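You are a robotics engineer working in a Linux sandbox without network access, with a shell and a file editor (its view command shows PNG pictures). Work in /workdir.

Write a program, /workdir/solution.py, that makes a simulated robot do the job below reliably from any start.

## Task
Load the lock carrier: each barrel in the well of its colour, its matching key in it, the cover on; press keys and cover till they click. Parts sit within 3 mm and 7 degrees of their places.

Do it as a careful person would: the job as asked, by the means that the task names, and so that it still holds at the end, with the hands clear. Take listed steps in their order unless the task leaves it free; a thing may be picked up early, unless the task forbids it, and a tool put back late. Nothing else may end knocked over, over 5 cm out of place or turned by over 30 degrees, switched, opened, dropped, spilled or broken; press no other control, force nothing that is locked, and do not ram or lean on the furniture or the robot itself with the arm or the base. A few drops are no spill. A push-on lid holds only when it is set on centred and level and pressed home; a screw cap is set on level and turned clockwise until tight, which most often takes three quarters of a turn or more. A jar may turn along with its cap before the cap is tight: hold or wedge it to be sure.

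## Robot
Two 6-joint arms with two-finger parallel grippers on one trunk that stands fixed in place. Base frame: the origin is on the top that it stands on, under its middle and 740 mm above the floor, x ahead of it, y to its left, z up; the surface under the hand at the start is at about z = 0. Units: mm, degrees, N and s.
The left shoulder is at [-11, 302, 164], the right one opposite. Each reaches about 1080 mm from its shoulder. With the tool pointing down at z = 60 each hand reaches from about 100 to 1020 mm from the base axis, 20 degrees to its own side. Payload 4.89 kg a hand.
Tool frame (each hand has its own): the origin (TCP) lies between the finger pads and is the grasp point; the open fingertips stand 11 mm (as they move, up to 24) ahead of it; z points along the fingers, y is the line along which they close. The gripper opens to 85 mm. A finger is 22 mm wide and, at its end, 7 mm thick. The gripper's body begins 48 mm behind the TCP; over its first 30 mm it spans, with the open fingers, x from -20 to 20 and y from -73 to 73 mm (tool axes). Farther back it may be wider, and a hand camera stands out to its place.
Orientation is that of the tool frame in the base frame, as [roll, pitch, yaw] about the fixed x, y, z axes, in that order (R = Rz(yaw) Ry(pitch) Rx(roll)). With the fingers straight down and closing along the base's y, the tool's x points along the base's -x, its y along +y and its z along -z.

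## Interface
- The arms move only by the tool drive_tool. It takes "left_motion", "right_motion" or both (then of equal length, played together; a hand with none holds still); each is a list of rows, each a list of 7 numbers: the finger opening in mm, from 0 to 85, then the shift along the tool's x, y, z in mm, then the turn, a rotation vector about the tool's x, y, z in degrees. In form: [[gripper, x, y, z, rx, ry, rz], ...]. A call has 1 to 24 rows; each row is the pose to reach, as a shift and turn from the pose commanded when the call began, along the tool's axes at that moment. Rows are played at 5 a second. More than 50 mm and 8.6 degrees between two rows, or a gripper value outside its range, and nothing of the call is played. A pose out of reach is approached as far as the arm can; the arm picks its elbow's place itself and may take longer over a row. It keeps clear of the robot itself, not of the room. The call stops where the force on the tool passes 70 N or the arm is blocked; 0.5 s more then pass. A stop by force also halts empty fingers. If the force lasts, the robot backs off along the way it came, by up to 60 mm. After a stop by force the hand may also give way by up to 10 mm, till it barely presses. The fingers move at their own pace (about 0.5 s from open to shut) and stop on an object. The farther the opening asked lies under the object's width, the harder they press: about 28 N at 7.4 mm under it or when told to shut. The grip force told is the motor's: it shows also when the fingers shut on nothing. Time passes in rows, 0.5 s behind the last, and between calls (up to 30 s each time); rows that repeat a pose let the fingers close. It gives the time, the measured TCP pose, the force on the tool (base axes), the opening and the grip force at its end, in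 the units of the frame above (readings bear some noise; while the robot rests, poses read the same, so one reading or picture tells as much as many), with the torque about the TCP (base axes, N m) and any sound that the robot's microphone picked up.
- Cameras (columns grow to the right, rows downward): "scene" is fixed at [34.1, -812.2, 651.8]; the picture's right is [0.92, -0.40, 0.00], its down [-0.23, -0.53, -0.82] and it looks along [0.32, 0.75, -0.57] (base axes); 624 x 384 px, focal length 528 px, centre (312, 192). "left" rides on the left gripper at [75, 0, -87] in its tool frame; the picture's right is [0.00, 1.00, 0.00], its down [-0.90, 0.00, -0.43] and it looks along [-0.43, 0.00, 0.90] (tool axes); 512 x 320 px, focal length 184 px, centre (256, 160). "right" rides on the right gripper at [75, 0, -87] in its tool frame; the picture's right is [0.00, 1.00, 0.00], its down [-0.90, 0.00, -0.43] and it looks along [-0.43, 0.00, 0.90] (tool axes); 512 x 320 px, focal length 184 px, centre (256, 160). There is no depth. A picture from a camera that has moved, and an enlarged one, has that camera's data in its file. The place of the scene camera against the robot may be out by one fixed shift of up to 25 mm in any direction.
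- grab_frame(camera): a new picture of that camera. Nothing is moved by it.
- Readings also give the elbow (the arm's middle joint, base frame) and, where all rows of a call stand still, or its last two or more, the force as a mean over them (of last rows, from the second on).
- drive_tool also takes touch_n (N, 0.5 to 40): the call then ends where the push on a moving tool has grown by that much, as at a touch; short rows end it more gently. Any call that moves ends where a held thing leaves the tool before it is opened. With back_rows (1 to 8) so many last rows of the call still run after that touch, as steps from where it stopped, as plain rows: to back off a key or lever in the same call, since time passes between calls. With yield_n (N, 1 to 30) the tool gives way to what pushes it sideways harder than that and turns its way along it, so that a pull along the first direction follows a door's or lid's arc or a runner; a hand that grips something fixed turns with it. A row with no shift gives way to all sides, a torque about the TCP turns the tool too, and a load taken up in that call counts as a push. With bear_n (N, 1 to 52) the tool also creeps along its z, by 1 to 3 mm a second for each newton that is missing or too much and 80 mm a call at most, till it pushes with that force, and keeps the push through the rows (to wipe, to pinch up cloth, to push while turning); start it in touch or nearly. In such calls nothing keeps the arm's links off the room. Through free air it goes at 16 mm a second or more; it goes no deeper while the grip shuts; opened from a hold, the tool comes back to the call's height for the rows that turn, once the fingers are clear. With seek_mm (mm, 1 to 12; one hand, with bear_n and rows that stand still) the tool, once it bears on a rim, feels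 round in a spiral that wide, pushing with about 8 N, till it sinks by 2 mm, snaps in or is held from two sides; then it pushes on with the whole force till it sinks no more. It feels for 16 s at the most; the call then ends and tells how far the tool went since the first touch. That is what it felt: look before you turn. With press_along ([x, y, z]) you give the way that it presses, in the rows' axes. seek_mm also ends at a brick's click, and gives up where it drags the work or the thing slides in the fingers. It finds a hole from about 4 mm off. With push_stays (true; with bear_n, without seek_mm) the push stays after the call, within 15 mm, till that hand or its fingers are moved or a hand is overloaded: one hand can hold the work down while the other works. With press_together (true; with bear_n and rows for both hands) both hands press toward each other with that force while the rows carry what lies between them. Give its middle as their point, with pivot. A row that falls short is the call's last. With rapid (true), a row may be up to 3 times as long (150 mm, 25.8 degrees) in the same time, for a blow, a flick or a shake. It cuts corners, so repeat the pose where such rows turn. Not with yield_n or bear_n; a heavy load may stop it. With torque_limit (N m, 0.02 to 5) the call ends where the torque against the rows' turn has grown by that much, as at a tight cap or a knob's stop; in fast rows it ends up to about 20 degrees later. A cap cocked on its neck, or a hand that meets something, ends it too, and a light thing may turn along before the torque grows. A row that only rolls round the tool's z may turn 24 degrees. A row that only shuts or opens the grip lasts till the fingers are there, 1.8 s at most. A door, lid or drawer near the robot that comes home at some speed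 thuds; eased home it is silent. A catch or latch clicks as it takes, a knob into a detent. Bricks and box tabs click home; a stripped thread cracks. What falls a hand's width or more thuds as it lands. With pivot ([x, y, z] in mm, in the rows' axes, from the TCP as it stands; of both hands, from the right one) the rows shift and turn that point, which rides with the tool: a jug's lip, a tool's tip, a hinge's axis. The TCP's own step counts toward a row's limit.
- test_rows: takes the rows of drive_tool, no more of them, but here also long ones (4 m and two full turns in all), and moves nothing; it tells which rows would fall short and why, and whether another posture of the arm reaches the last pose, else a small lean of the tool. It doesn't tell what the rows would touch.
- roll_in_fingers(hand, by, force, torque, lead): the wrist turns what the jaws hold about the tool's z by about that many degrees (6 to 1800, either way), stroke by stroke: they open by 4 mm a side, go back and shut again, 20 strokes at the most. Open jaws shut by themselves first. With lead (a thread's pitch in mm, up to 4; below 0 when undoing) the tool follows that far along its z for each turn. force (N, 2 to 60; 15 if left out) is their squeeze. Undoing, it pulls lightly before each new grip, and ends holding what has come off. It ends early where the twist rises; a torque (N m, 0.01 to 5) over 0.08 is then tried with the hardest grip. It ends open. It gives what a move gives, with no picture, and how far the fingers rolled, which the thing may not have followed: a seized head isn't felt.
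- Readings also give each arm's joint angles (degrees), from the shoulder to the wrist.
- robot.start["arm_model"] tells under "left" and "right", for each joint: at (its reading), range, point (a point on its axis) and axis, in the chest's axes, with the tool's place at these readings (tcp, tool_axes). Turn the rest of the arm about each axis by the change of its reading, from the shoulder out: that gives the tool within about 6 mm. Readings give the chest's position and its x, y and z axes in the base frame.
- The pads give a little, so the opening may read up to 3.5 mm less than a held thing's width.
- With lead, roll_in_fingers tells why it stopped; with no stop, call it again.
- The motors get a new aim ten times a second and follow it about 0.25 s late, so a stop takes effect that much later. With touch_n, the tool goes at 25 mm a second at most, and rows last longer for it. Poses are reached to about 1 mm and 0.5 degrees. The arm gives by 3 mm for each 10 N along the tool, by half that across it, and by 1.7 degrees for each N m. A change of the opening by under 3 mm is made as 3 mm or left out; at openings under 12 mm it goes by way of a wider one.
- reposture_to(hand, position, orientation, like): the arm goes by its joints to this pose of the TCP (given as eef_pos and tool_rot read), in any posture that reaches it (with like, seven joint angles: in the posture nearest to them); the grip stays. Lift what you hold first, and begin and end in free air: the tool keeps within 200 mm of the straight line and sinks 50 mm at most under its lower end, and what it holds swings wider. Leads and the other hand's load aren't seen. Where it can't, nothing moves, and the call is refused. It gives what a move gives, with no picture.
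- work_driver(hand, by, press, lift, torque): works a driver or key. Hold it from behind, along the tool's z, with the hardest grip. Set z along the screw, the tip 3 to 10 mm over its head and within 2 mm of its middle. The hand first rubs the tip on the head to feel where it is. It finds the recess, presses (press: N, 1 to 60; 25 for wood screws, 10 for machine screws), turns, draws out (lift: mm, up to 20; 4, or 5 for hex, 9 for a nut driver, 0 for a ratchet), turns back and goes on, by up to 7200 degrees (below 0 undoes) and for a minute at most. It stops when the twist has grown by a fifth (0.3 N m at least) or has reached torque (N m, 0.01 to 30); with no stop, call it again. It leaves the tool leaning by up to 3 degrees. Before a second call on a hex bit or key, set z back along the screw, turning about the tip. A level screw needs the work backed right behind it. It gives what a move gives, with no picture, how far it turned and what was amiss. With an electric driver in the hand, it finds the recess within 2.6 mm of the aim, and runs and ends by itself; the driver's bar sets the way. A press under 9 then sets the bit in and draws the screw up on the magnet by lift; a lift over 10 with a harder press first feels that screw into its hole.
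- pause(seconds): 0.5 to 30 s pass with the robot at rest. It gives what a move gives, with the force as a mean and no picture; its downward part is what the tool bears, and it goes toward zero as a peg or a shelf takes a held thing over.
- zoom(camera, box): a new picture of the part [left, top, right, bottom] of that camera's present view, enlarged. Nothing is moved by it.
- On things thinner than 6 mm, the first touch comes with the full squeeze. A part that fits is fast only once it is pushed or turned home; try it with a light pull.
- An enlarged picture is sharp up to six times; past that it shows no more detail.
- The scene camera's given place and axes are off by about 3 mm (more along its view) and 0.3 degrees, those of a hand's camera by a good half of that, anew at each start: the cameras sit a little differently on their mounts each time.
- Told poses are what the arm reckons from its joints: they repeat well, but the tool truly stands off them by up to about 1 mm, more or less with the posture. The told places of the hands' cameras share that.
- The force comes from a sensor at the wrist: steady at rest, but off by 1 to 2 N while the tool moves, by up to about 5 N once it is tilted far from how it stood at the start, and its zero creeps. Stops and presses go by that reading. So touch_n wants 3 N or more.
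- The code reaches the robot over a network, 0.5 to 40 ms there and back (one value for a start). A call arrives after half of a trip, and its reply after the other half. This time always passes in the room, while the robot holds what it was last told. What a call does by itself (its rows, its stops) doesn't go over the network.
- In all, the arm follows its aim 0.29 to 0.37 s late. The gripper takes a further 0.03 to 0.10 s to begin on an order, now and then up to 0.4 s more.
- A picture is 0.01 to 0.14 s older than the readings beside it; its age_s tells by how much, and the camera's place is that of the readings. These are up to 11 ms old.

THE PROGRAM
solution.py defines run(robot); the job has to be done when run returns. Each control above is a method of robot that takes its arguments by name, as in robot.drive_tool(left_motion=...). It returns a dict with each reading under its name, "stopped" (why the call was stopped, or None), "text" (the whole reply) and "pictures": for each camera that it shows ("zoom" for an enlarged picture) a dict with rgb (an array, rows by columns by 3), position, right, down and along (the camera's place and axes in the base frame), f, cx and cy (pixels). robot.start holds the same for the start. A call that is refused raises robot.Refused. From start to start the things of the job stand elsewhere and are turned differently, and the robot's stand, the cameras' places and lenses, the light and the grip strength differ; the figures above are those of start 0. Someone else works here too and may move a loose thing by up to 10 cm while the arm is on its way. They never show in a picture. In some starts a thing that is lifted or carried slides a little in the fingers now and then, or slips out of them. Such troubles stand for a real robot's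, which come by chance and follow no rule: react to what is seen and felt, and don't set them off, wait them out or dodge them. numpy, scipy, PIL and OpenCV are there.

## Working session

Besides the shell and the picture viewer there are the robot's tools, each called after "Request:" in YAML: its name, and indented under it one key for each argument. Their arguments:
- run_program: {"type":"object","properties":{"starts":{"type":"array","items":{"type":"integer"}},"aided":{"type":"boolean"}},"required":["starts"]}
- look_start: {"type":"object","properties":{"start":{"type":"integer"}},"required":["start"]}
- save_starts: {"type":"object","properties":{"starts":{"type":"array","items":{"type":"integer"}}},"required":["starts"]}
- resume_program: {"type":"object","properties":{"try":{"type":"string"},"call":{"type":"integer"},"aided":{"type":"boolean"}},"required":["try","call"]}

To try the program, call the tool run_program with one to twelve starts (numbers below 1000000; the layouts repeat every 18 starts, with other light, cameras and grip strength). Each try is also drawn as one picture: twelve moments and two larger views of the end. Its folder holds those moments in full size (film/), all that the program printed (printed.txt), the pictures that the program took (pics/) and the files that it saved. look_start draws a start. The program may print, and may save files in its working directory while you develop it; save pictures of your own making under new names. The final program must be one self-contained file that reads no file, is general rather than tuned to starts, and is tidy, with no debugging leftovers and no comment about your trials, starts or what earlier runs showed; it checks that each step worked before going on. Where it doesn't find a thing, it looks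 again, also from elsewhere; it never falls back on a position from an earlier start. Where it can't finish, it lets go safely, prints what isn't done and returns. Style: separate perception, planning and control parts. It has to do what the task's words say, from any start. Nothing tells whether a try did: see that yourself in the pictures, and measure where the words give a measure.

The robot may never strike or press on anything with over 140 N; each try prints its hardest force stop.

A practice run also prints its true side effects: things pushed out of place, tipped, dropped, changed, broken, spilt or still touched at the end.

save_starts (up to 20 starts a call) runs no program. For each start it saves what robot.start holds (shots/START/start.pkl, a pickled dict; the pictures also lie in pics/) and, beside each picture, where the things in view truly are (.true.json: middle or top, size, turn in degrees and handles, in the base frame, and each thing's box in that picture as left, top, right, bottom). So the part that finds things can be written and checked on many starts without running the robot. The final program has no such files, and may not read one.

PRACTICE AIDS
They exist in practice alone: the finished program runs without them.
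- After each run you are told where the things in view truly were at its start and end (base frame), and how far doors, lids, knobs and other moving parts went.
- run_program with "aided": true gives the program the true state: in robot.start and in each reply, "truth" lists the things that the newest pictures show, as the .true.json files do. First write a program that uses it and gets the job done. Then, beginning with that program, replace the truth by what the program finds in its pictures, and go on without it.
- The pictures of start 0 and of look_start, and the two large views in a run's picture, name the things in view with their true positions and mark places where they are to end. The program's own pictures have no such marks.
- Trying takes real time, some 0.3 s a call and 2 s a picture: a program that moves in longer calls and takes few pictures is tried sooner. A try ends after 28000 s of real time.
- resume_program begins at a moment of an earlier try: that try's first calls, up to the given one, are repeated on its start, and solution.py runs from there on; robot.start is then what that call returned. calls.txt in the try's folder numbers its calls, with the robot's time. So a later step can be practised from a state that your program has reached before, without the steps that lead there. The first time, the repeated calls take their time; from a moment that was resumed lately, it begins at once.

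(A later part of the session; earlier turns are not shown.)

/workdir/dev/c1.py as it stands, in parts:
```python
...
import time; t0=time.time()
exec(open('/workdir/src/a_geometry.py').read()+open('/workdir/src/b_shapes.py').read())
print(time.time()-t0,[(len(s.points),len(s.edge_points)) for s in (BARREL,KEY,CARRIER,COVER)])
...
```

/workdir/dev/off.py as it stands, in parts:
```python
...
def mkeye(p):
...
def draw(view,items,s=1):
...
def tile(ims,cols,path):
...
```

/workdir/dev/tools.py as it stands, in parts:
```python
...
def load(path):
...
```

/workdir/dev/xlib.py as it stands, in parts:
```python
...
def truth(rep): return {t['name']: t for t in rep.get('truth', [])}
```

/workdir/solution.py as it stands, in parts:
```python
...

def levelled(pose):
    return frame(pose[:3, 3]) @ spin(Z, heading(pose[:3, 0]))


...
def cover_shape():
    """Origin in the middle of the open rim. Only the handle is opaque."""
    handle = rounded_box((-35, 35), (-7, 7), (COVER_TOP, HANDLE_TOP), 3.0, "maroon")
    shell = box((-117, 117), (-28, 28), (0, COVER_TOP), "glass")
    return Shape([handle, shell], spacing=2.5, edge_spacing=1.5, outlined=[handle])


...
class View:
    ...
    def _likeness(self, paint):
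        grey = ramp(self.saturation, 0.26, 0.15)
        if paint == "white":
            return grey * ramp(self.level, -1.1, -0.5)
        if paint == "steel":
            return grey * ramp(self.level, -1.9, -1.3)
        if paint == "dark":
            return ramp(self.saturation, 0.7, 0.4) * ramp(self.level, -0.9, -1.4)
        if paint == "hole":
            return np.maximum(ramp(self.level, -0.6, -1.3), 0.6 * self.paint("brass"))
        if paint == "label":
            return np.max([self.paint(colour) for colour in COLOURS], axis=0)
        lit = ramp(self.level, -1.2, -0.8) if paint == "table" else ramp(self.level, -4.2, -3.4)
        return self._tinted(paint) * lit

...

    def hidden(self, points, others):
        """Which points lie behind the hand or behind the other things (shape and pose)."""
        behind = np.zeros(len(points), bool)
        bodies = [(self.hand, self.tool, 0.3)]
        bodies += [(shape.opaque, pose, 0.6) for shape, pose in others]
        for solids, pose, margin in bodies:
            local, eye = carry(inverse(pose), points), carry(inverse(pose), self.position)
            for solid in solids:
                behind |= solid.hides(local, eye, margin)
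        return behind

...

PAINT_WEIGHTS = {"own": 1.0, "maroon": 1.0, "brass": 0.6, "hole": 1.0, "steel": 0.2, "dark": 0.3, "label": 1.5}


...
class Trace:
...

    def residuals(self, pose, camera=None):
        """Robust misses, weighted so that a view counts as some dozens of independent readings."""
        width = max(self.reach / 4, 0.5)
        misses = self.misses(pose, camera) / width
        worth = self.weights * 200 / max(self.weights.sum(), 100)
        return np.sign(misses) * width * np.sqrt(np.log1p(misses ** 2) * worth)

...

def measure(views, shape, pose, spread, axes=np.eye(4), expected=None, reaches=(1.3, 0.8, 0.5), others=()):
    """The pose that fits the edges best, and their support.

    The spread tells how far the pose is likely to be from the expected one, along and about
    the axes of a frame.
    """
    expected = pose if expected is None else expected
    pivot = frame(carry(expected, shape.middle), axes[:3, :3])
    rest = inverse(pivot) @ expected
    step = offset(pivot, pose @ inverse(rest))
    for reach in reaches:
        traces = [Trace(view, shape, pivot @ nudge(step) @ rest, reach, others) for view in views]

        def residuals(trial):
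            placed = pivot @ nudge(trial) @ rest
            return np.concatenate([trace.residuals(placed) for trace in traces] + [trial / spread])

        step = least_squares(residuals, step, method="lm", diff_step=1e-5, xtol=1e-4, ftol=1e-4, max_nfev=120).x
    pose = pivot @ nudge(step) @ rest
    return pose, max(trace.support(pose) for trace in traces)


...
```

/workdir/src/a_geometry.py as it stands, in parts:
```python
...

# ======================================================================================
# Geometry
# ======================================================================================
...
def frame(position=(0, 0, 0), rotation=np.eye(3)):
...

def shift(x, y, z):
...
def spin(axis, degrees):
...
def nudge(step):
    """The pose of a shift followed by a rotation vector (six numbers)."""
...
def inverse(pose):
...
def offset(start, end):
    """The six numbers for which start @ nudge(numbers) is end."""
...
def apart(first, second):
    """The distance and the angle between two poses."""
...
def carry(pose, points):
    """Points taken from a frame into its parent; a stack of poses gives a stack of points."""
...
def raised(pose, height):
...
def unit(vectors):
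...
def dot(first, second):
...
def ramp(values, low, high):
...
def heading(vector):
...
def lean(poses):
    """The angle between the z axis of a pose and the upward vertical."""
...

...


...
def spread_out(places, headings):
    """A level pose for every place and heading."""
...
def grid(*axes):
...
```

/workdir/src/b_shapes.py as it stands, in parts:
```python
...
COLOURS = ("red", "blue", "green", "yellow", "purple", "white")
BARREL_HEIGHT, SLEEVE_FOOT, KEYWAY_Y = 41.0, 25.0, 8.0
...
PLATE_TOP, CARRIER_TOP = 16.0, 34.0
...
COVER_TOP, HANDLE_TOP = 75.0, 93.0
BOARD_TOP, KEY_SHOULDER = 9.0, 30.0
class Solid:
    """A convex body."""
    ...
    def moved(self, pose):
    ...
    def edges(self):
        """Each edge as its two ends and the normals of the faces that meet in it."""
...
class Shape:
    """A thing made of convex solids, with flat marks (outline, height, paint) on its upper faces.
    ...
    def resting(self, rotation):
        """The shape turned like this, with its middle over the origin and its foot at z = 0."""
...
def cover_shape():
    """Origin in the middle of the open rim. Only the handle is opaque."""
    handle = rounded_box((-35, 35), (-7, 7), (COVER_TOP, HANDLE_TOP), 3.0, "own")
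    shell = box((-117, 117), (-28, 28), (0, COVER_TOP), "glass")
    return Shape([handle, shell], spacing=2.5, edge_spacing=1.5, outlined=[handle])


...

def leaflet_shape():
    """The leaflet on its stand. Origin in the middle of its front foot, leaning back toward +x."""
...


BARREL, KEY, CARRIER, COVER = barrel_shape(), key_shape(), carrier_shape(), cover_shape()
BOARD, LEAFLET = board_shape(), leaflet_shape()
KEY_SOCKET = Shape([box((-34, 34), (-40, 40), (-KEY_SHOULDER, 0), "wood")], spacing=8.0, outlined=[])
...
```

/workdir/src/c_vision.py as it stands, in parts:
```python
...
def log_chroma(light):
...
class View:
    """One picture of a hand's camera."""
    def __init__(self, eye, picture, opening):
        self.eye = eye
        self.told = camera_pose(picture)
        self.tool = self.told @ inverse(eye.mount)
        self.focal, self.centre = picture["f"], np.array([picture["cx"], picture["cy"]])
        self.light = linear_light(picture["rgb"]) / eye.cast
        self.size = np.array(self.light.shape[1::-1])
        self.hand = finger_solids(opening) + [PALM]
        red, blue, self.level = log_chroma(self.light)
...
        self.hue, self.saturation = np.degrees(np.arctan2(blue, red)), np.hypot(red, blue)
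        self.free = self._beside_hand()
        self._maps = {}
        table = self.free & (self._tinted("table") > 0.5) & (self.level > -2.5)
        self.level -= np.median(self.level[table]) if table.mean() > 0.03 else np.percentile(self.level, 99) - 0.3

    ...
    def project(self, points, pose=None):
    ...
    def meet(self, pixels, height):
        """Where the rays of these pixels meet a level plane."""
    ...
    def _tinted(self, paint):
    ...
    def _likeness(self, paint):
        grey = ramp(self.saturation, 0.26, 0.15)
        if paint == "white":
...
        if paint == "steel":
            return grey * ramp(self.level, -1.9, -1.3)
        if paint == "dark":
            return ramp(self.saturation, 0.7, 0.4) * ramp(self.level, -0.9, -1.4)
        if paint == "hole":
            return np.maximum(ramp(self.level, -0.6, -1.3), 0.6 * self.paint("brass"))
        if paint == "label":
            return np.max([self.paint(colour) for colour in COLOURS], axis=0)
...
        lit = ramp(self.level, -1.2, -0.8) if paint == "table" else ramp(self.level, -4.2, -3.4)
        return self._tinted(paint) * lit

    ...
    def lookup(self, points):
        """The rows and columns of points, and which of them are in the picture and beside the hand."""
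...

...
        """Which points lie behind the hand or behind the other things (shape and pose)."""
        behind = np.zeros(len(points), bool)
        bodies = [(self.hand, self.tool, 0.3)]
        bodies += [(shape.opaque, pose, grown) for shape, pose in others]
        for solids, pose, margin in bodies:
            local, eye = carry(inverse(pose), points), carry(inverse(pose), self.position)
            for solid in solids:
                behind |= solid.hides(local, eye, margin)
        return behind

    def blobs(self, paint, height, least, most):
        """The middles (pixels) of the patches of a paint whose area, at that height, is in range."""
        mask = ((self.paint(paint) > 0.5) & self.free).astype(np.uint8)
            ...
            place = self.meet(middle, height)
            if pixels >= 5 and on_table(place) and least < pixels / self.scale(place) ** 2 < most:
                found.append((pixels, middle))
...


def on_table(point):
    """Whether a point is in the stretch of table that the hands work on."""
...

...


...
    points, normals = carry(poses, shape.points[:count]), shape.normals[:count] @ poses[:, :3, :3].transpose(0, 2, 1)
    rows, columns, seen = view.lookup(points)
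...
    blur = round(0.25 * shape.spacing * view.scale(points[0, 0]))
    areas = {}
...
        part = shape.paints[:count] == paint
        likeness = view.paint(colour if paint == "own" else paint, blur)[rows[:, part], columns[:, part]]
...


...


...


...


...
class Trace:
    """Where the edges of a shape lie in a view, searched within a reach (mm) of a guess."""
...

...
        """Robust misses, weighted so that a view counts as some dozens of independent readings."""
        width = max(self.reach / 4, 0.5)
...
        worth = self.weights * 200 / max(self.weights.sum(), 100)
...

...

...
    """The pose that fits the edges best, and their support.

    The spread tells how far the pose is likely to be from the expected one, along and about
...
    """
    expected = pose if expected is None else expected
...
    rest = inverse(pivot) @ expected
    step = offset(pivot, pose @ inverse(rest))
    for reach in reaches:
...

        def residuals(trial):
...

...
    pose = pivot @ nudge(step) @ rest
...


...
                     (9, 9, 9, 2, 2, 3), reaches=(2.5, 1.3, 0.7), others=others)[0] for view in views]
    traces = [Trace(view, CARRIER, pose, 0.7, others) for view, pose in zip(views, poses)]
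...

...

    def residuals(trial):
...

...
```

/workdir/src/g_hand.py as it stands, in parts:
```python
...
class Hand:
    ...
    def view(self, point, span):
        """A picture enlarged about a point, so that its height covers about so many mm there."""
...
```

View /workdir/pics/m2.png

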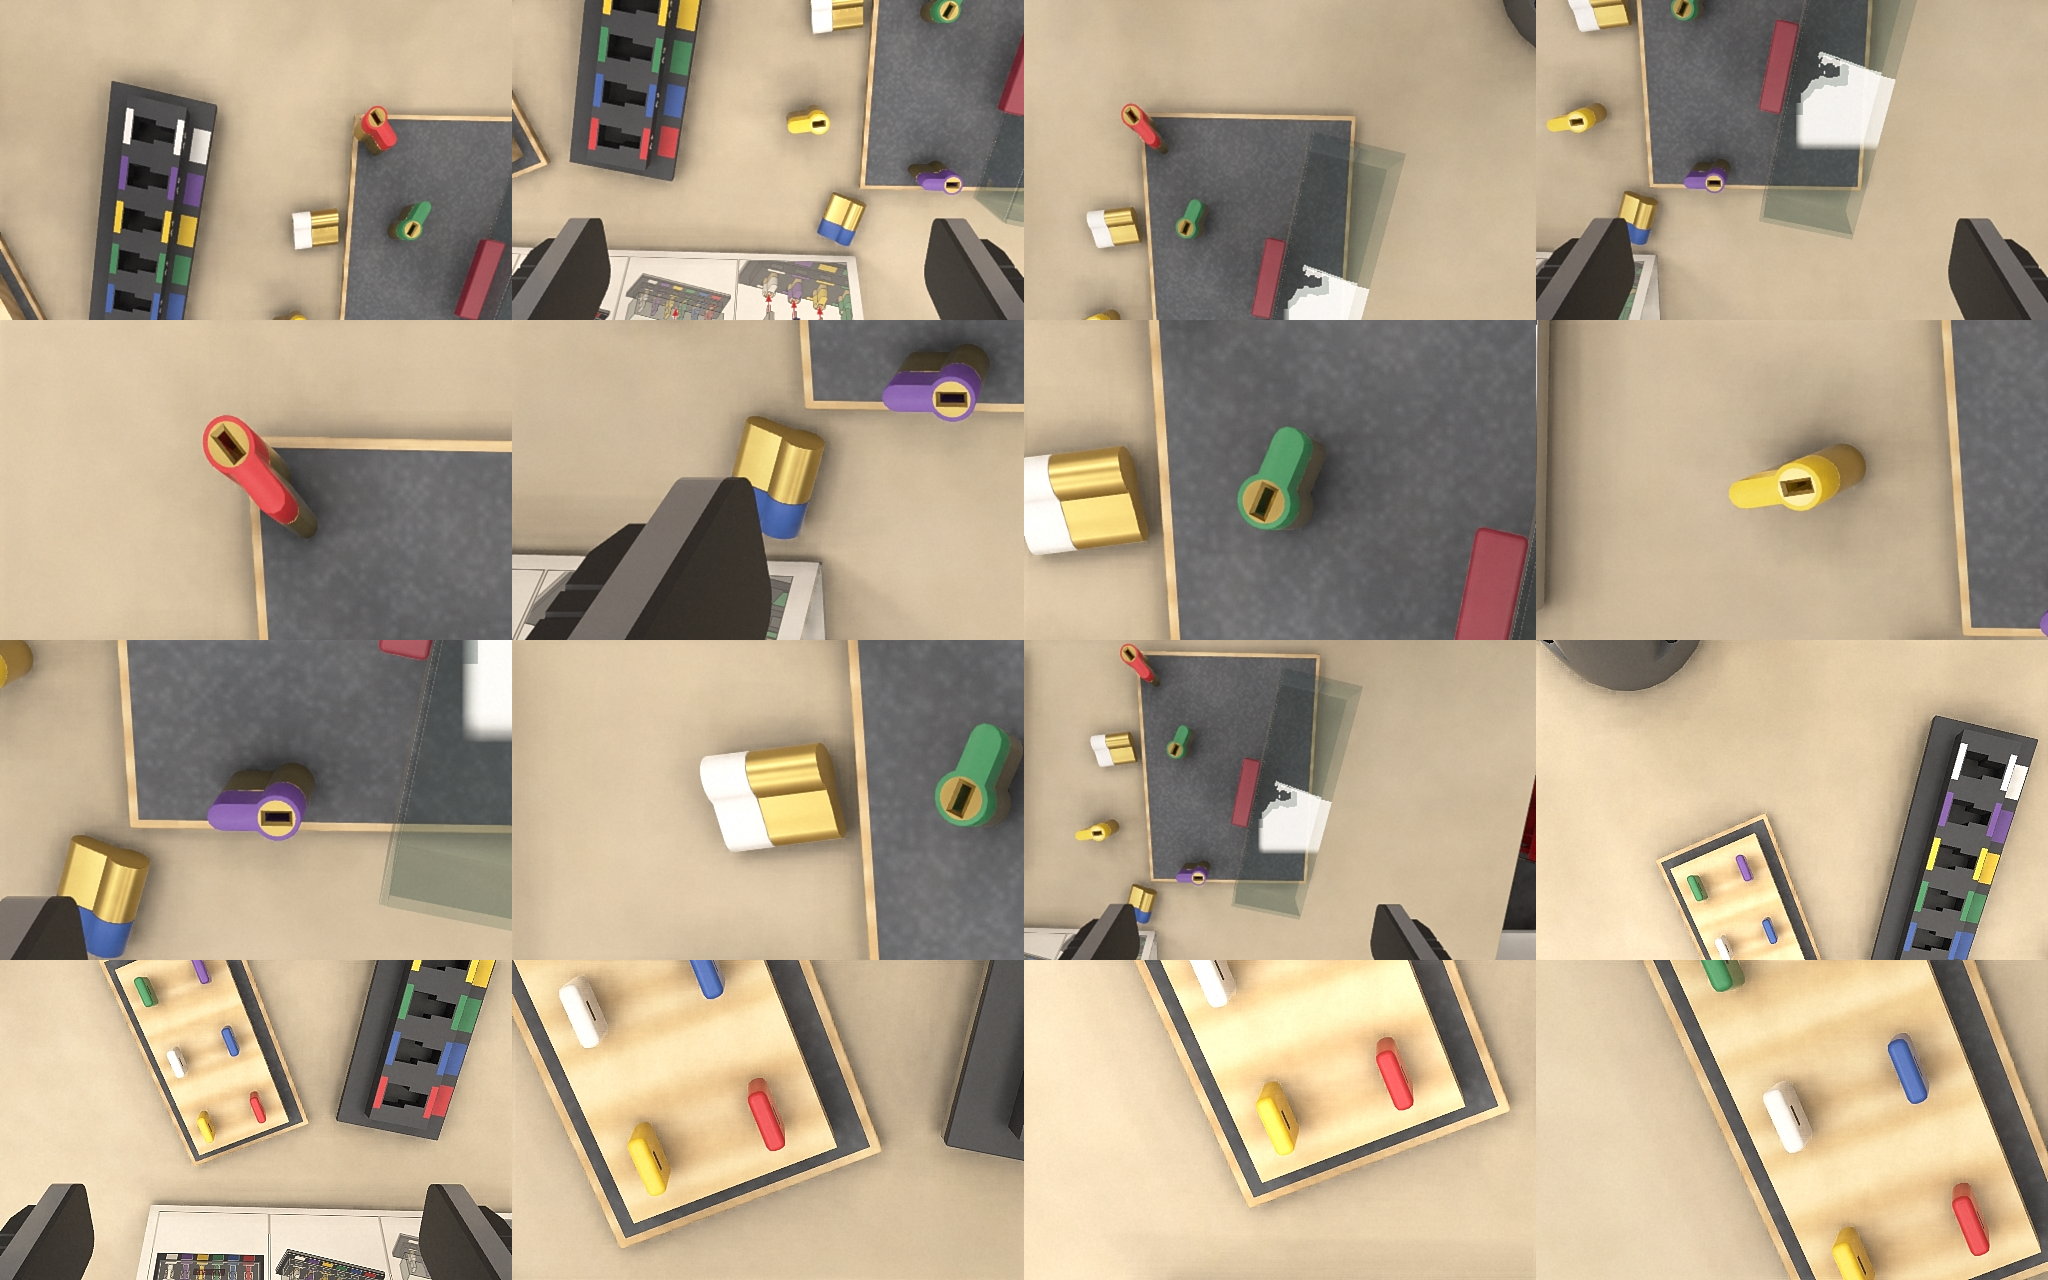

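```bash
cd /workdir; python - <<'EOF'
p='src/b_shapes.py'; s=open(p).read()
s=s.replace('''(COVER_TOP, HANDLE_TOP), 3.0, "maroon")''','''(COVER_TOP, HANDLE_TOP), 3.0, "own")''')
old=s[s.index("def leaflet_shape"):s.index("BARREL, KEY, CARRIER, COVER =")]
s=s.replace(old,'''def leaflet_shape():
    """The leaflet on its stand. Origin in the middle of its front foot, leaning back toward +x."""
    sheet = Solid(np.r_[grid((0, 35), (-210, 210), [0]), grid((153, 188), (-210, 210), [265])], "white")
    return Shape([sheet], spacing=10.0, edge_spacing=6.0)


''')
open(p,'w').write(s)

p='src/c_vision.py'; s=open(p).read()
s=s.replace('''        red, blue, self.level = log_chroma(self.light)
''','''        red, blue, self.level = log_chroma(self.light)
        self.greenness = cv2.GaussianBlur(-red - 0.52 * blue, (0, 0), 1.0)
        self.glaring = np.asarray(picture["rgb"]).min(-1) > 244
''')
s=s.replace('''            return grey * ramp(self.level, -1.1, -0.5)
''','''            return np.maximum(grey * ramp(self.level, -1.1, -0.5), self.glaring)
        if paint == "glass":
            return ramp(self.greenness, 0.05, 0.11) * ramp(self.greenness, 0.5, 0.35)
        if paint == "wood":
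            return 1 - self.paint("dark")
''')
s=s.replace('''        lit = ramp(self.level, -1.2, -0.8) if paint == "table" else ramp(self.level, -4.2, -3.4)
''','''        if paint == "brass":
            return np.maximum(self._tinted(paint), 0.45 * ramp(self.level, -1.4, -2.0) * ramp(self.saturation, 1.0, 0.7))
        lit = ramp(self.level, -1.2, -0.8) if paint == "table" else ramp(self.level, -4.2, -3.4)
''')
s=s.replace('''PAINT_WEIGHTS = {"own": 1.0, "maroon": 1.0, "brass": 0.6, "hole": 1.0, "steel": 0.2, "dark": 0.3, "label": 1.5}
''','''PAINT_WEIGHTS = {"own": 1.0, "brass": 0.6, "hole": 1.5, "steel": 0.2, "dark": 0.3, "label": 1.5,
                 "glass": 0.08, "wood": 0.3, "white": 1.0}
''')
old=s[s.index("def paint_areas"):s.index("# ======================================================================================\n# Perception: measuring")]
s=s.replace(old,'''def paint_areas(view, shape, colour, poses, count=None):
    """For each paint and pose: the area that should show in the view, and the part that does."""
    points, normals = carry(poses, shape.points[:count]), shape.normals[:count] @ poses[:, :3, :3].transpose(0, 2, 1)
    rows, columns, seen = view.lookup(points)
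    shown = shape.areas[:count] * seen * np.maximum(dot(normals, unit(view.position - points)), 0)
    shown *= len(shape.points) / points.shape[1]
    blur = round(0.25 * shape.spacing * view.scale(points[0, 0]))
    areas = {}
    for paint in set(shape.paints[:count]):
        part = shape.paints[:count] == paint
        likeness = view.paint(colour if paint == "own" else paint, blur)[rows[:, part], columns[:, part]]
        areas[paint] = shown[:, part].sum(1), (shown[:, part] * likeness).sum(1)
    return areas


def paint_score(view, shape, colour, poses, count=None):
    """For each pose: the area that bears the right paint less the area that doesn't."""
    return np.concatenate([sum(PAINT_WEIGHTS[paint] * (right - 0.42 * shown) for paint, (shown, right)
                               in paint_areas(view, shape, colour, poses[k:k + 300], count).items())
                           for k in range(0, len(poses), 300)])


def paint_share(view, shape, paint, pose):
    """The area of a paint that should show, and the share of it that does."""
    shown, right = paint_areas(view, shape, "white", pose[None])[paint]
    return shown[0], right[0] / max(shown[0], 1e-6)


def own_areas(view, shape, colour, pose):
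    """The area of a thing's own colour: as it should show, as it does, and as there is round about."""
    shown, right = paint_areas(view, shape, colour, pose[None])["own"]
    corners = carry(pose, np.concatenate([solid.corners for solid in shape.solids if solid.paint == "own"]))
    scale = view.scale(corners.mean(0))
    outline = cv2.convexHull(np.clip(view.project(corners), -9999, 9999).astype(np.int32))
    around = cv2.fillConvexPoly(np.zeros(view.free.shape, np.uint8), outline, 1)
    cv2.polylines(around, [outline], True, 1, int(10 * scale) + 1)
    return shown[0], right[0], view.paint(colour)[(around > 0) & view.free].sum() / scale ** 2


def improve(view, shape, colour, pose, spread, pivot=None, rounds=7, count=700):
    """The best pose near the given one. The spread is along and about the axes of a pivot frame."""
    random = np.random.default_rng(1)
    pivot = frame(carry(pose, shape.middle)) if pivot is None else pivot
    mean, spread = np.zeros(6), np.asarray(spread, float)
    for _ in range(rounds):
        steps = mean + spread * random.standard_normal((90, 6))
        steps[0] = mean
        moves = np.tile(np.eye(4), (len(steps), 1, 1))
        moves[:, :3, :3], moves[:, :3, 3] = Rotation.from_rotvec(np.radians(steps[:, 3:])).as_matrix(), steps[:, :3]
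        best = steps[np.argsort(-paint_score(view, shape, colour, pivot @ moves @ inverse(pivot) @ pose, count))[:12]]
        mean, spread = best[:6].mean(0), 0.3 * spread + 0.8 * best.std(0)
    return pivot @ nudge(mean) @ inverse(pivot) @ pose


def guesses_at(view, pixel, anchor, rests, step):
    """Every resting pose and heading that puts the anchor point of a shape on the ray of a pixel."""
    turns = spread_out(np.zeros((1, 3)), np.arange(0, 360, step))
    poses = (turns[None] @ np.array(rests)[:, None]).reshape(-1, 4, 4)
    anchors = carry(poses, [anchor])[:, 0]
    poses[:, :3, 3] += view.meet(np.tile(pixel, (len(poses), 1)), anchors[:, 2]) - anchors
    return poses


def best_guesses(view, shape, colour, guesses, keep, spread=(3, 3, 0, 0, 0, 9), count=450):
    """The most promising of many poses, each improved on the table's plane, the best first."""
    chosen = []
    for index in np.argsort(-paint_score(view, shape, colour, guesses, count))[:40 * keep]:
        gaps = [apart(guesses[index], other) for other in chosen]
        if len(chosen) < keep and all(distance > 8 or angle > 35 for distance, angle in gaps):
            chosen.append(guesses[index])
    improved = np.array([improve(view, shape, colour, pose, spread, rounds=6, count=count) for pose in chosen])
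    return improved[np.argsort(-paint_score(view, shape, colour, improved))]


''')
old=s[s.index("def measure(views"):]
s=s.replace(old,'''def measure(view, shape, pose, spread, pivot=None, expected=None, reaches=(1.3, 0.8, 0.5), others=()):
    """The pose that fits the edges best, and their support.

    The spread tells how far the pose is likely to be from the expected one, along and about
    the axes of a pivot frame.
    """
    expected = pose if expected is None else expected
    pivot = frame(carry(expected, shape.middle)) if pivot is None else pivot
    rest = inverse(pivot) @ expected
    step = offset(pivot, pose @ inverse(rest))
    for reach in reaches:
        trace = Trace(view, shape, pivot @ nudge(step) @ rest, reach, others)

        def residuals(trial):
            return np.r_[trace.residuals(pivot @ nudge(trial - 100) @ rest), (trial - 100) / spread]

        step = least_squares(residuals, step + 100, method="lm", diff_step=1e-6, xtol=1e-5, max_nfev=90).x - 100
    pose = pivot @ nudge(step) @ rest
    return pose, trace.support(pose)


def calibrate(views, carrier, others):
    """The error of a camera's mount and the carrier's pose that make views of it agree, and their mismatch (mm)."""
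    poses = [measure(view, CARRIER, improve(view, CARRIER, None, carrier, (2, 2, 0, 0, 0, 0.7), count=2500),
                     (9, 9, 9, 2, 2, 3), reaches=(2.5, 1.3, 0.7), others=others)[0] for view in views]
    traces = [Trace(view, CARRIER, pose, 0.7, others) for view, pose in zip(views, poses)]
    weights = [0.3 * trace.weights * (np.abs(trace.misses(pose)) < 1) for trace, pose in zip(traces, poses)]
    carrier = on_floor(carrier)

    def misses(trial):
        return [trace.misses(carrier @ nudge(trial[6:]), trace.view.told @ nudge(trial[:6])) for trace in traces]

    def residuals(trial):
        likely = (2, 2, 2, 0.25, 0.25, 0.25, 9, 9, 0.7, 0.1, 0.1, 5)
        return np.concatenate([miss * weight for miss, weight in zip(misses(trial), weights)] + [trial / likely])

    solution = least_squares(residuals, np.zeros(12), method="lm").x
    mismatch = max(np.median(np.abs(miss)) / trace.scale if len(miss) > 40 else np.inf
                   for miss, trace in zip(misses(solution), traces))
    return solution[:6], carrier @ nudge(solution[6:]), mismatch
''')
s=s.replace('''    def residuals(self, pose, camera=None):''','''    def residuals(self, pose):''').replace("misses = self.misses(pose, camera) / width","misses = self.misses(pose) / width")
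open(p,'w').write(s)
p='src/a_geometry.py'; s=open(p).read()
s=s.replace('''def levelled(pose):
    return frame(pose[:3, 3]) @ spin(Z, heading(pose[:3, 0]))
''','''def on_floor(pose):
    """The level pose at z = 0 with the same place and heading."""
    return shift(*pose[:2, 3], 0) @ spin(Z, heading(pose[:3, 0]))
''')
open(p,'w').write(s)
EOF
cat > src/d_things.py <<'EOF'


# ======================================================================================
# Perception: the things and where they are
# ======================================================================================

# How a kind of thing can rest, a point in its coloured part, the area (mm2) that this part can
# show, and how many mm of picture it takes to find the thing and to measure it.
Kind = namedtuple("Kind", "name shape rests anchor patch search_span span")
Fit = namedtuple("Fit", "merit pose")

BARREL_ROLL = 90 + np.degrees(np.arcsin(3.5 / 19.5))
BARRELS = Kind("barrel", BARREL, [BARREL.resting(turn) for turn in (
    np.eye(4), spin(X, 90) @ spin(Z, BARREL_ROLL), spin(X, 90) @ spin(Z, -BARREL_ROLL), spin(X, -90), spin(X, 90),
    spin(X, 180))], (0, 0, 35), (25, 1800), 110, 90)
KEYS = Kind("key", KEY, [KEY.resting(spin(Y, 90))], (0, 0, 14), (25, 1800), 110, 80)
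COVERS = Kind("cover", COVER, [COVER.resting(turn) for turn in (np.eye(4), spin(X, 90))], (0, 0, 84), (250, 3500), 330, 130)

KEY_IN_BOARD = shift(0, 0, KEY_SHOULDER)
GOOD_FIT = 0.36


class Thing:
    """A part that goes into the carrier. Its pose is None while its place is not known."""

    def __init__(self, kind, colour):
        self.kind, self.shape, self.colour = kind, kind.shape, colour
        self.name = "cover" if kind is COVERS else f"{colour} {kind.name}"
        self.pose, self.seated = None, False


class Scene:
    """What is known of the table."""

    def __init__(self):
        self.carrier = self.wells = self.board = self.leaflet = None
        self.sockets = {}
        self.things = [Thing(kind, colour) for kind in (BARRELS, KEYS) for colour in COLOURS] + [Thing(COVERS, "maroon")]

    def seats(self, thing):
        """The poses in which a thing is home."""
        if thing.kind is COVERS:
            seat = raised(self.carrier, PLATE_TOP)
        else:
            above_barrel = (KEYWAY_Y, PLATE_TOP + BARREL_HEIGHT) if thing.kind is KEYS else (0, PLATE_TOP)
            seat = self.carrier @ shift(self.wells[thing.colour], *above_barrel)
        return np.array([seat] if thing.kind is BARRELS else [seat, seat @ spin(Z, 180)])

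    def move_carrier(self, pose):
        for thing in self.things:
            if thing.seated:
                thing.pose = pose @ inverse(self.carrier) @ thing.pose
        self.carrier = pose

    def place(self, thing, pose):
        thing.pose = pose
        if thing.kind is KEYS and lean(pose) < 10 and abs(pose[2, 3] - KEY_SHOULDER) < 6:
            self.sockets[thing.colour] = raised(on_floor(pose), KEY_SHOULDER)

    def supports(self):
        """The shapes and poses of what things can rest on, apart from the table."""
        supports = [(CARRIER, self.carrier), (BOARD, self.board)] + [(KEY_SOCKET, pose) for pose in self.sockets.values()]
        return [(shape, pose) for shape, pose in supports if pose is not None]

    def others(self, thing=None):
        """The shapes and poses of the other things."""
        others = [(other.shape, other.pose) for other in self.things if other is not thing] + [(LEAFLET, self.leaflet)]
        return [(shape, pose) for shape, pose in others if pose is not None]

    def solids(self, thing=None):
        """Everything that is in the way, apart from one thing."""
        return [block.moved(pose) for shape, pose in self.supports() + self.others(thing) for block in shape.blocks]

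    def ground(self, points, margin=0.0):
        """The height of the surface under points, with the supports grown by a margin."""
        heights = np.zeros(points.shape[:-1])
        for shape, pose in self.supports():
            local = carry(inverse(pose), points)[..., :2]
            for block in shape.blocks:
                over = ((local > block.low[:2] - margin) & (local < block.high[:2] + margin)).all(-1)
                heights[over] = np.maximum(heights[over], round(block.high[2] + pose[2, 3]))
        return heights

    def bears(self, shape, poses):
        """Which poses have their foot on the surface that is there."""
        middles, feet = carry(poses, [shape.middle])[:, 0], carry(poses, shape.corners)[..., 2].min(1)
        slack = 0.3 * shape.radius
        unsure = (self.board is None) & (np.abs(feet - BOARD_TOP) < 1)
        return unsure | np.any([np.abs(self.ground(middles, margin) - feet) < 2.5 for margin in (-slack, slack)], axis=0)

    def explains(self, view, pixel):
        """Whether a pixel shows something that is known."""
        known = self.others() + [(shape, pose) for shape, pose in self.supports() if shape is CARRIER]
        return view.hidden(view.meet([pixel], 0.0), known, 3.0)[0]


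def merit_of(view, thing, pose, support):
    """How well a pose agrees with a view, from 0 to 1: by the thing's colour and by its edges."""
    shown, right, around = own_areas(view, thing.shape, thing.colour, pose)
    return right / max(shown + around - right, 60.0) * (0.2 + 0.8 * support)


def refit(view, thing, guess, scene, spread=(3, 3, 3, 2, 2, 8)):
    """The fit of a thing near a guess."""
    pose, support = measure(view, thing.shape, guess, spread, others=scene.others(thing))
    return Fit(merit_of(view, thing, pose, support), pose)


def recognise(view, thing, pixels, scene):
    """The best fit of a thing whose coloured part is at one of the pixels."""
    shape, kind = thing.shape, thing.kind
    heights = {0.0, BOARD_TOP} | {round(block.high[2] + pose[2, 3]) for support, pose in scene.supports()
                                  for block in support.blocks}
    rests = [raised(rest, height) for rest in kind.rests for height in heights]
    guesses = [guesses_at(view, pixel, kind.anchor, rests, 20) for pixel in pixels]
    guesses = [poses[scene.bears(shape, poses)] for poses in guesses]
    guesses += [guesses_at(view, pixel, kind.anchor, [KEY_IN_BOARD], 20) for pixel in pixels if kind is KEYS]
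    guesses = np.concatenate(guesses + [np.zeros((0, 4, 4)) if thing.pose is None else [thing.pose]])
    if not len(guesses):
        return Fit(0.0, None)
    spread = (5, 5, 0, 0, 0, 6) if kind is COVERS else (3, 3, 0, 0, 0, 9)
    poses = best_guesses(view, shape, thing.colour, guesses, 7, spread)[:1 if kind is COVERS else 4]
    level = (4, 4, 0.5 if view.eye.calibrated else 2.0, 0.5, 0.5, 8)
    fits = [refit(view, thing, improve(view, shape, thing.colour, pose, (1, 1, 0, 0, 0, 3), count=None), scene, level)
            for pose in poses]
    scores = paint_score(view, shape, thing.colour, np.array([fit.pose for fit in fits]))
    return fits[np.argmax([fit.merit * max(score, 1.0) for fit, score in zip(fits, scores)])]


def search_carrier(view):
    """The carrier's pose in a view that shows most of it, or None."""
    guesses = [guesses_at(view, pixel, (x, y, z), [np.eye(4)], 6)
               for colour in COLOURS[:5] for pixel in view.blobs(colour, CARRIER_TOP, 60, 700)[:4]
               for x in WELL_X for y, z in ((21, CARRIER_TOP), (-36, PLATE_TOP))]
    if not guesses:
        return None
    guesses = np.concatenate(guesses)
    best = guesses[np.argsort(-paint_score(view, CARRIER, None, guesses, 700))[:4]]
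    trials = np.array([improve(view, CARRIER, None, pose @ turn, (4, 4, 0, 0, 0, 3), count=2000)
                       for pose in best for turn in (np.eye(4), spin(Z, 180))])
    return follow_carrier(view, trials[paint_score(view, CARRIER, None, trials).argmax()], ())


def follow_carrier(view, guess, others):
    """The carrier's exact pose if it is within a few mm of the guess, or None."""
    spread = (5, 5, 0.5, 0.1, 0.1, 3) if view.eye.calibrated else (5, 5, 3, 0.4, 0.4, 3)
    pose, support = measure(view, CARRIER, guess, spread, expected=on_floor(guess), reaches=(2.5, 1.2, 0.6), others=others)
    return on_floor(pose) if support > 0.55 else None


def read_wells(view, carrier):
    """The x of each colour's well in the carrier's frame, from the marks beside the wells, or None."""
    likeness = []
    for x in WELL_X:
        rows, columns, seen = view.lookup(carry(carrier, grid(x + np.arange(-9, 10, 3), (-21, 21), [CARRIER_TOP])))
        likeness.append([view.paint(colour)[rows, columns][seen].sum() / max(seen.sum(), 4) for colour in COLOURS])
    wells = np.argmax(likeness, axis=0)
    if len(set(wells)) < len(COLOURS) or np.max(likeness, axis=0).min() < 0.3:
        return None
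    return dict(zip(COLOURS, WELL_X[wells]))


def search_board(view, carrier):
    """The pose of the barrels' board in a wide view, or None."""
    places = grid(np.arange(160, 500, 25), np.arange(-400, 401, 25), [0])
    guesses = spread_out(places[np.linalg.norm(places - carrier[:3, 3], axis=1) > 130], range(0, 180, 15))
    pose = best_guesses(view, BOARD, None, guesses, 2, (10, 10, 0, 0, 0, 6))[0]
    pose = measure(view, BOARD, pose, (9, 9, 1, 0.2, 0.2, 4), reaches=(6, 3))[0]
    area, share = paint_share(view, BOARD, "dark", pose)
    return on_floor(pose) if area > 20000 and share > 0.6 else None


def search_leaflet(view):
    """The leaflet's pose in a wide view, or None."""
    guesses = spread_out(grid(np.arange(380, 620, 20), np.arange(-360, 300, 40), [0]), range(-40, 41, 10))
    pose = best_guesses(view, LEAFLET, None, guesses, 2, (10, 20, 0, 0, 0, 5), count=900)[0]
    area, share = paint_share(view, LEAFLET, "white", pose)
    return on_floor(pose) if area > 12000 and share > 0.5 else None
EOF
python - <<'EOF'
p='/workdir/src/c_vision.py'; s=open(p).read()
s=s.replace("def hidden(self, points, others):","def hidden(self, points, others, grown=0.6):").replace("(shape.opaque, pose, 0.6)","(shape.opaque, pose, grown)")
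s=s.replace("on_table(place) and","on_table(place) and")
open(p,'w').write(s)
EOF
cat > dev/t4.py <<'EOF'
exec(open('/workdir/dev/off.py').read())
ims=[]; ims2=[]
def err(shape,pose,t,sym=360):
    if pose is None: return 'MISS'
    d=carry(pose,shape.middle)-t['centre']
    return '%.0f,%.0f/%.0f/%.0f'%(np.hypot(*d[:2]),d[2],((heading(pose[:3,0])-t['yaw']+sym/2)%sym-sym/2) if t['tilt']==0 or shape is COVER else 0,lean(pose)-t['tilt'])
for run in sorted(glob.glob('/workdir/runs/01[23]_*'))[int(sys.argv[1]):int(sys.argv[2])]:
    J=json.load(open(run+'/truth.json')); T=J['T']; fs=[f for f in sorted(glob.glob(run+'/pics/*.png')) if '/000_' not in f]
    ps=[load(f) for f in fs]; E={}; V=[]
    for (side,tag),p in zip(J['log'],ps):
        if side not in E: E[side]=mkeye(p)
        V.append((side,tag,View(E[side],p,85)))
    get=lambda tag,side=None:[v for s,t,v in V if t==tag and side in (None,s)]
    S=Scene(); t0=time.time(); S.carrier=search_carrier(get('lock carrier')[0]); S.wells=read_wells(get('lock carrier')[0],S.carrier)
    out=['car '+err(CARRIER,S.carrier,T['lock carrier']),str(S.wells is not None)]
    for side in E:
        e,c,m=calibrate(get('calib',side),S.carrier,()); E[side].error=e; E[side].calibrated=True; out.append('%s %.2f %s'%(e.round(1).tolist(),m,err(CARRIER,c,T['lock carrier'])))
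    print(run[-2:],*out,round(time.time()-t0,1)); t0=time.time()
    W=get('wide'); bs=[search_board(w,S.carrier) for w in W[:2]]; S.board=bs[1]; ls=[search_leaflet(w) for w in W]; S.leaflet=ls[0]
    tl=T['lock carrier leaflet']; P=shift(*tl['centre'][:2],0)@spin(Z,tl['yaw']+90)@shift(-96.5,0,0)
    print('   board',[err(BOARD,b,T['barrel board'],180) for b in bs] if 'barrel board' in T else '?','leaflet',[None if l is None else offset(P,l)[[0,1,5]].round().tolist() for l in ls],round(time.time()-t0,1)); t0=time.time()
    ims2.append(draw(W[0],[(BOARD,bs[0]),(LEAFLET,ls[0]),(CARRIER,S.carrier)]))
    out=[]
    for th in S.things[::-1]:
        n={'cover':'clear carrier cover','barrel':th.colour+' lock barrel','key':th.colour+' door key'}[th.kind.name]
        if not get(n): continue
        v=get(n)[0]; pt=np.array(T[n]['centre'])
        px=[p for p in v.blobs(th.colour,35,*th.kind.patch) if np.linalg.norm(v.meet(p,35)-pt)<(70 if th.kind is COVERS else 30)]
        f=recognise(v,th,px,S); o=err(th.shape,f.pose,T[n],360 if th.kind is BARRELS or T[n]['tilt'] else 180)+' %.2f'%f.merit
        if th.kind is not COVERS:
            g=recognise(v,Thing(KEYS if th.kind is BARRELS else BARRELS,th.colour),px,S); o+='(%.2f)'%g.merit
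        seen=any(np.linalg.norm(t.meet(p,35)-pt)<(70 if th.kind is COVERS else 25) for t in get('tile') for p in t.blobs(th.colour,35,*th.kind.patch))
        out.append(th.colour[0]+th.kind.name[0]+':'+o+('' if seen else ' NOBLOB'))
        if f.merit<0.5: ims.append(draw(v,[(th.shape,f.pose)])[40:280,106:406])
    print('   ',' '.join(out),round(time.time()-t0,1))
if ims: tile(ims[:20],5,'/workdir/pics/m1_%s.png'%sys.argv[1])
tile(ims2,2,'/workdir/pics/m3_%s.png'%sys.argv[1])
EOF
export OMP_NUM_THREADS=1 OPENBLAS_NUM_THREADS=1; python dev/t4.py 0 4 > /tmp/a.txt 2>&1 & python dev/t4.py 4 8 > /tmp/b.txt 2>&1; wait; cat /tmp/a.txt /tmp/b.txt
```

```text
36 car 3,0/0/0 True [-1.3, -0.7, 3.7, -0.0, -0.2, -0.0] 0.11 1,0/0/0 [-0.3, -0.7, 1.8, 0.0, -0.0, -0.0] 0.12 1,0/0/0 4.4
   board ['2,-0/-0/0', '1,-0/-0/0'] leaflet [[19.0, 45.0, -14.0], [32.0, 11.0, -13.0], [22.0, 0.0, -9.0]] 1.7
    mc:5,-9/-1/-0 0.69 wk:1,0/-0/0 0.60(0.18) pk:2,-0/-2/0 0.46(0.18) yk:1,-0/-0/0 0.71(0.23) gk:2,-0/2/1 0.51(0.16) bk:2,-0/-5/0 0.40(0.20) rk:1,-0/-0/1 0.60(0.18) wb:1,-0/-1/0 0.80(0.26) pb:2,-0/1/2 0.74(0.31) yb:1,-0/-0/0 0.63(0.27) gb:1,-0/-0/0 0.76(0.32) bb:1,-0/0/0 0.78(0.30) rb:1,-0/-0/0 0.72(0.35) 19.0
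38 car 1,-0/0/0 True [0.5, -0.9, 1.1, 0.0, 0.1, 0.0] 0.15 1,0/0/0 [-0.3, 1.2, -1.3, -0.0, 0.0, 0.0] 0.14 1,-0/0/0 4.1
   board ['1,-0/0/0', '7,-0/-4/0'] leaflet [[20.0, 44.0, -11.0], [37.0, 10.0, -14.0], [-0.0, -1.0, -0.0]] 1.8
    mc:1,-1/1/0 0.61 wk:1,-0/13/0 0.28(0.14) pk:1,-0/3/1 0.42(0.21) yk:1,-1/-0/1 0.52(0.20) gk:1,-0/4/0 0.37(0.16) bk:1,-0/-1/1 0.38(0.21) rk:1,-0/0/1 0.48(0.17) wb:1,-0/-1/0 0.82(0.29) pb:1,-0/0/0 0.76(0.32) yb:2,0/0/-0 0.39(0.29) gb:1,-0/-0/0 0.71(0.35) bb:1,-0/-0/0 0.73(0.27) rb:1,-0/-1/0 0.80(0.37) 20.6
41 car 2,0/-0/0 True [-0.7, 0.7, 2.3, -0.1, -0.1, -0.0] 0.13 1,0/-0/0 [-0.4, -0.0, -3.2, 0.1, -0.1, -0.0] 0.10 1,-0/-0/0 4.1
   board ['2,-0/0/0', '2,-1/0/0'] leaflet [[12.0, 19.0, -5.0], [16.0, 15.0, -9.0], [3.0, -10.0, -1.0]] 1.9
    mc:4,-9/0/-0 0.58 wk:1,-0/-0/0 0.51(0.19) pk:2,-0/-2/1 0.42(0.15) yk:1,-0/1/0 0.52(0.21) gk:3,-0/-0/0 0.48(0.21) bk:2,-0/13/1 0.34(0.16) rk:0,-0/10/0 0.32(0.16) wb:1,-0/1/0 0.77(0.30) pb:2,3/0/-0 0.42(0.29) NOBLOB yb:1,-0/0/0 0.56(0.27) gb:1,-0/-0/0 0.68(0.30) bb:1,3/0/-0 0.63(0.22) NOBLOB rb:1,-0/-0/0 0.77(0.31) 20.7
43 car 1,0/-0/0 True [0.4, 0.6, -3.1, -0.1, -0.0, -0.0] 0.11 2,-0/-0/0 [0.0, 0.5, 0.4, -0.0, -0.0, -0.0] 0.09 1,0/-0/0 4.5
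   board ['1,-0/0/0', '5,-0/-2/0'] leaflet [[13.0, 18.0, -8.0], [8.0, 6.0, -4.0], [42.0, 3.0, -16.0]] 1.8
    mc:2,0/1/-0 0.65 wk:2,0/-9/1 0.34(0.16) pk:2,-0/7/0 0.43(0.21) yk:1,-0/-4/0 0.50(0.20) gk:2,-0/8/0 0.37(0.17) bk:1,-0/8/0 0.40(0.26) rk:1,-0/-3/0 0.44(0.21) wb:2,2/0/-0 0.43(0.29) NOBLOB pb:2,-0/-0/0 0.80(0.28) yb:1,-1/0/0 0.65(0.15) gb:1,-1/0/0 0.79(0.26) bb:MISS 0.00(0.00) NOBLOB rb:2,-0/0/0 0.72(0.33) 18.1
47 car 4,0/0/0 True [-1.5, -1.3, -1.0, 0.1, -0.1, -0.0] 0.16 1,-0/0/0 [-1.1, -0.8, -0.5, -0.0, -0.1, -0.0] 0.13 0,-0/0/0 4.2
   board ['17,-0/-1/0', '1,-1/-1/0'] leaflet [[-6.0, 4.0, -3.0], [12.0, 9.0, -6.0], [3.0, -0.0, 0.0]] 1.8
    mc:5,-9/-0/-0 0.47 wk:1,-0/-0/0 0.64(0.18) pk:2,-0/-2/0 0.51(0.18) yk:1,-0/-0/1 0.67(0.15) gk:1,-0/2/0 0.49(0.15) bk:1,-0/-0/2 0.56(0.17) rk:2,-0/-0/0 0.55(0.16) wb:0,-0/-0/0 0.76(0.34) pb:0,-0/-0/0 0.69(0.27) yb:0,-0/0/0 0.67(0.23) gb:1,-0/-0/0 0.63(0.26) bb:0,-0/-0/0 0.71(0.33) rb:1,-0/-1/0 0.69(0.27) 18.8
50 car 3,-0/0/0 True [-1.3, -0.3, 0.8, -0.1, -0.1, -0.0] 0.17 1,0/0/0 [0.9, 0.8, 2.1, -0.1, -0.0, -0.0] 0.12 1,0/0/0 4.0
   board ['1,-0/-0/0', '1,-0/-0/0'] leaflet [[27.0, -67.0, -15.0], [10.0, 11.0, -7.0], [3.0, -7.0, -0.0]] 1.7
    mc:3,-9/0/-0 0.64 wk:2,-0/12/0 0.28(0.13) pk:1,-0/0/1 0.50(0.21) yk:1,-0/-4/0 0.54(0.19) gk:1,-0/4/0 0.37(0.15) bk:3,-0/10/1 0.33(0.16) rk:1,-0/-1/1 0.54(0.22) wb:1,-0/0/0 0.80(0.34) pb:2,3/0/-0 0.44(0.29) NOBLOB yb:1,-0/-1/0 0.65(0.22) gb:0,-0/0/0 0.74(0.26) bb:1,2/0/-0 0.52(0.32) NOBLOB rb:1,-1/0/0 0.71(0.21) 20.9
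52 car 2,-0/1/0 True [0.3, -1.0, 1.0, 0.1, 0.0, -0.0] 0.08 0,0/1/0 [0.5, 0.9, -1.6, 0.0, -0.0, -0.0] 0.12 0,-0/1/0 4.6
   board ['1,-0/0/0', '0,-0/0/0'] leaflet [[12.0, 14.0, -7.0], [6.0, -35.0, -1.0], [10.0, -35.0, -2.0]] 2.0
    mc:1,-9/1/0 0.74 wk:2,0/11/1 0.37(0.19) pk:0,-0/2/0 0.46(0.20) yk:1,-0/-1/1 0.53(0.22) gk:2,0/10/1 0.32(0.17) bk:1,-0/6/0 0.39(0.19) rk:1,-0/6/1 0.41(0.25) wb:1,-0/-0/0 0.75(0.28) pb:1,3/0/-0 0.47(0.28) NOBLOB yb:1,-0/0/2 0.66(0.32) gb:1,-1/-0/0 0.79(0.23) bb:MISS 0.00(0.00) NOBLOB rb:1,-0/-0/0 0.83(0.29) 19.0
53 car 2,0/0/0 True [-0.4, -1.7, -0.4, 0.1, -0.0, -0.0] 0.13 0,0/0/0 [-0.3, -0.0, 0.0, -0.0, -0.0, -0.0] 0.09 0,0/0/0 4.4
   board ['1,-1/-0/0', '0,-0/-0/0'] leaflet [[11.0, 16.0, -7.0], [4.0, -37.0, -2.0], [7.0, -29.0, -1.0]] 1.8
    mc:3,-9/-0/0 0.70 wk:1,-0/20/0 0.32(0.15) pk:1,-0/-0/1 0.56(0.17) yk:1,-0/-3/0 0.54(0.18) gk:1,-0/7/1 0.37(0.16) bk:0,-0/7/0 0.41(0.24) rk:1,-0/-2/0 0.52(0.22) wb:0,-0/0/0 0.76(0.40) pb:1,3/0/0 0.46(0.34) NOBLOB yb:1,3/0/-0 0.47(0.23) NOBLOB gb:0,-0/-0/0 0.72(0.38) bb:0,-0/-1/0 0.78(0.29) rb:0,-0/0/0 0.77(0.35) 19.4
```

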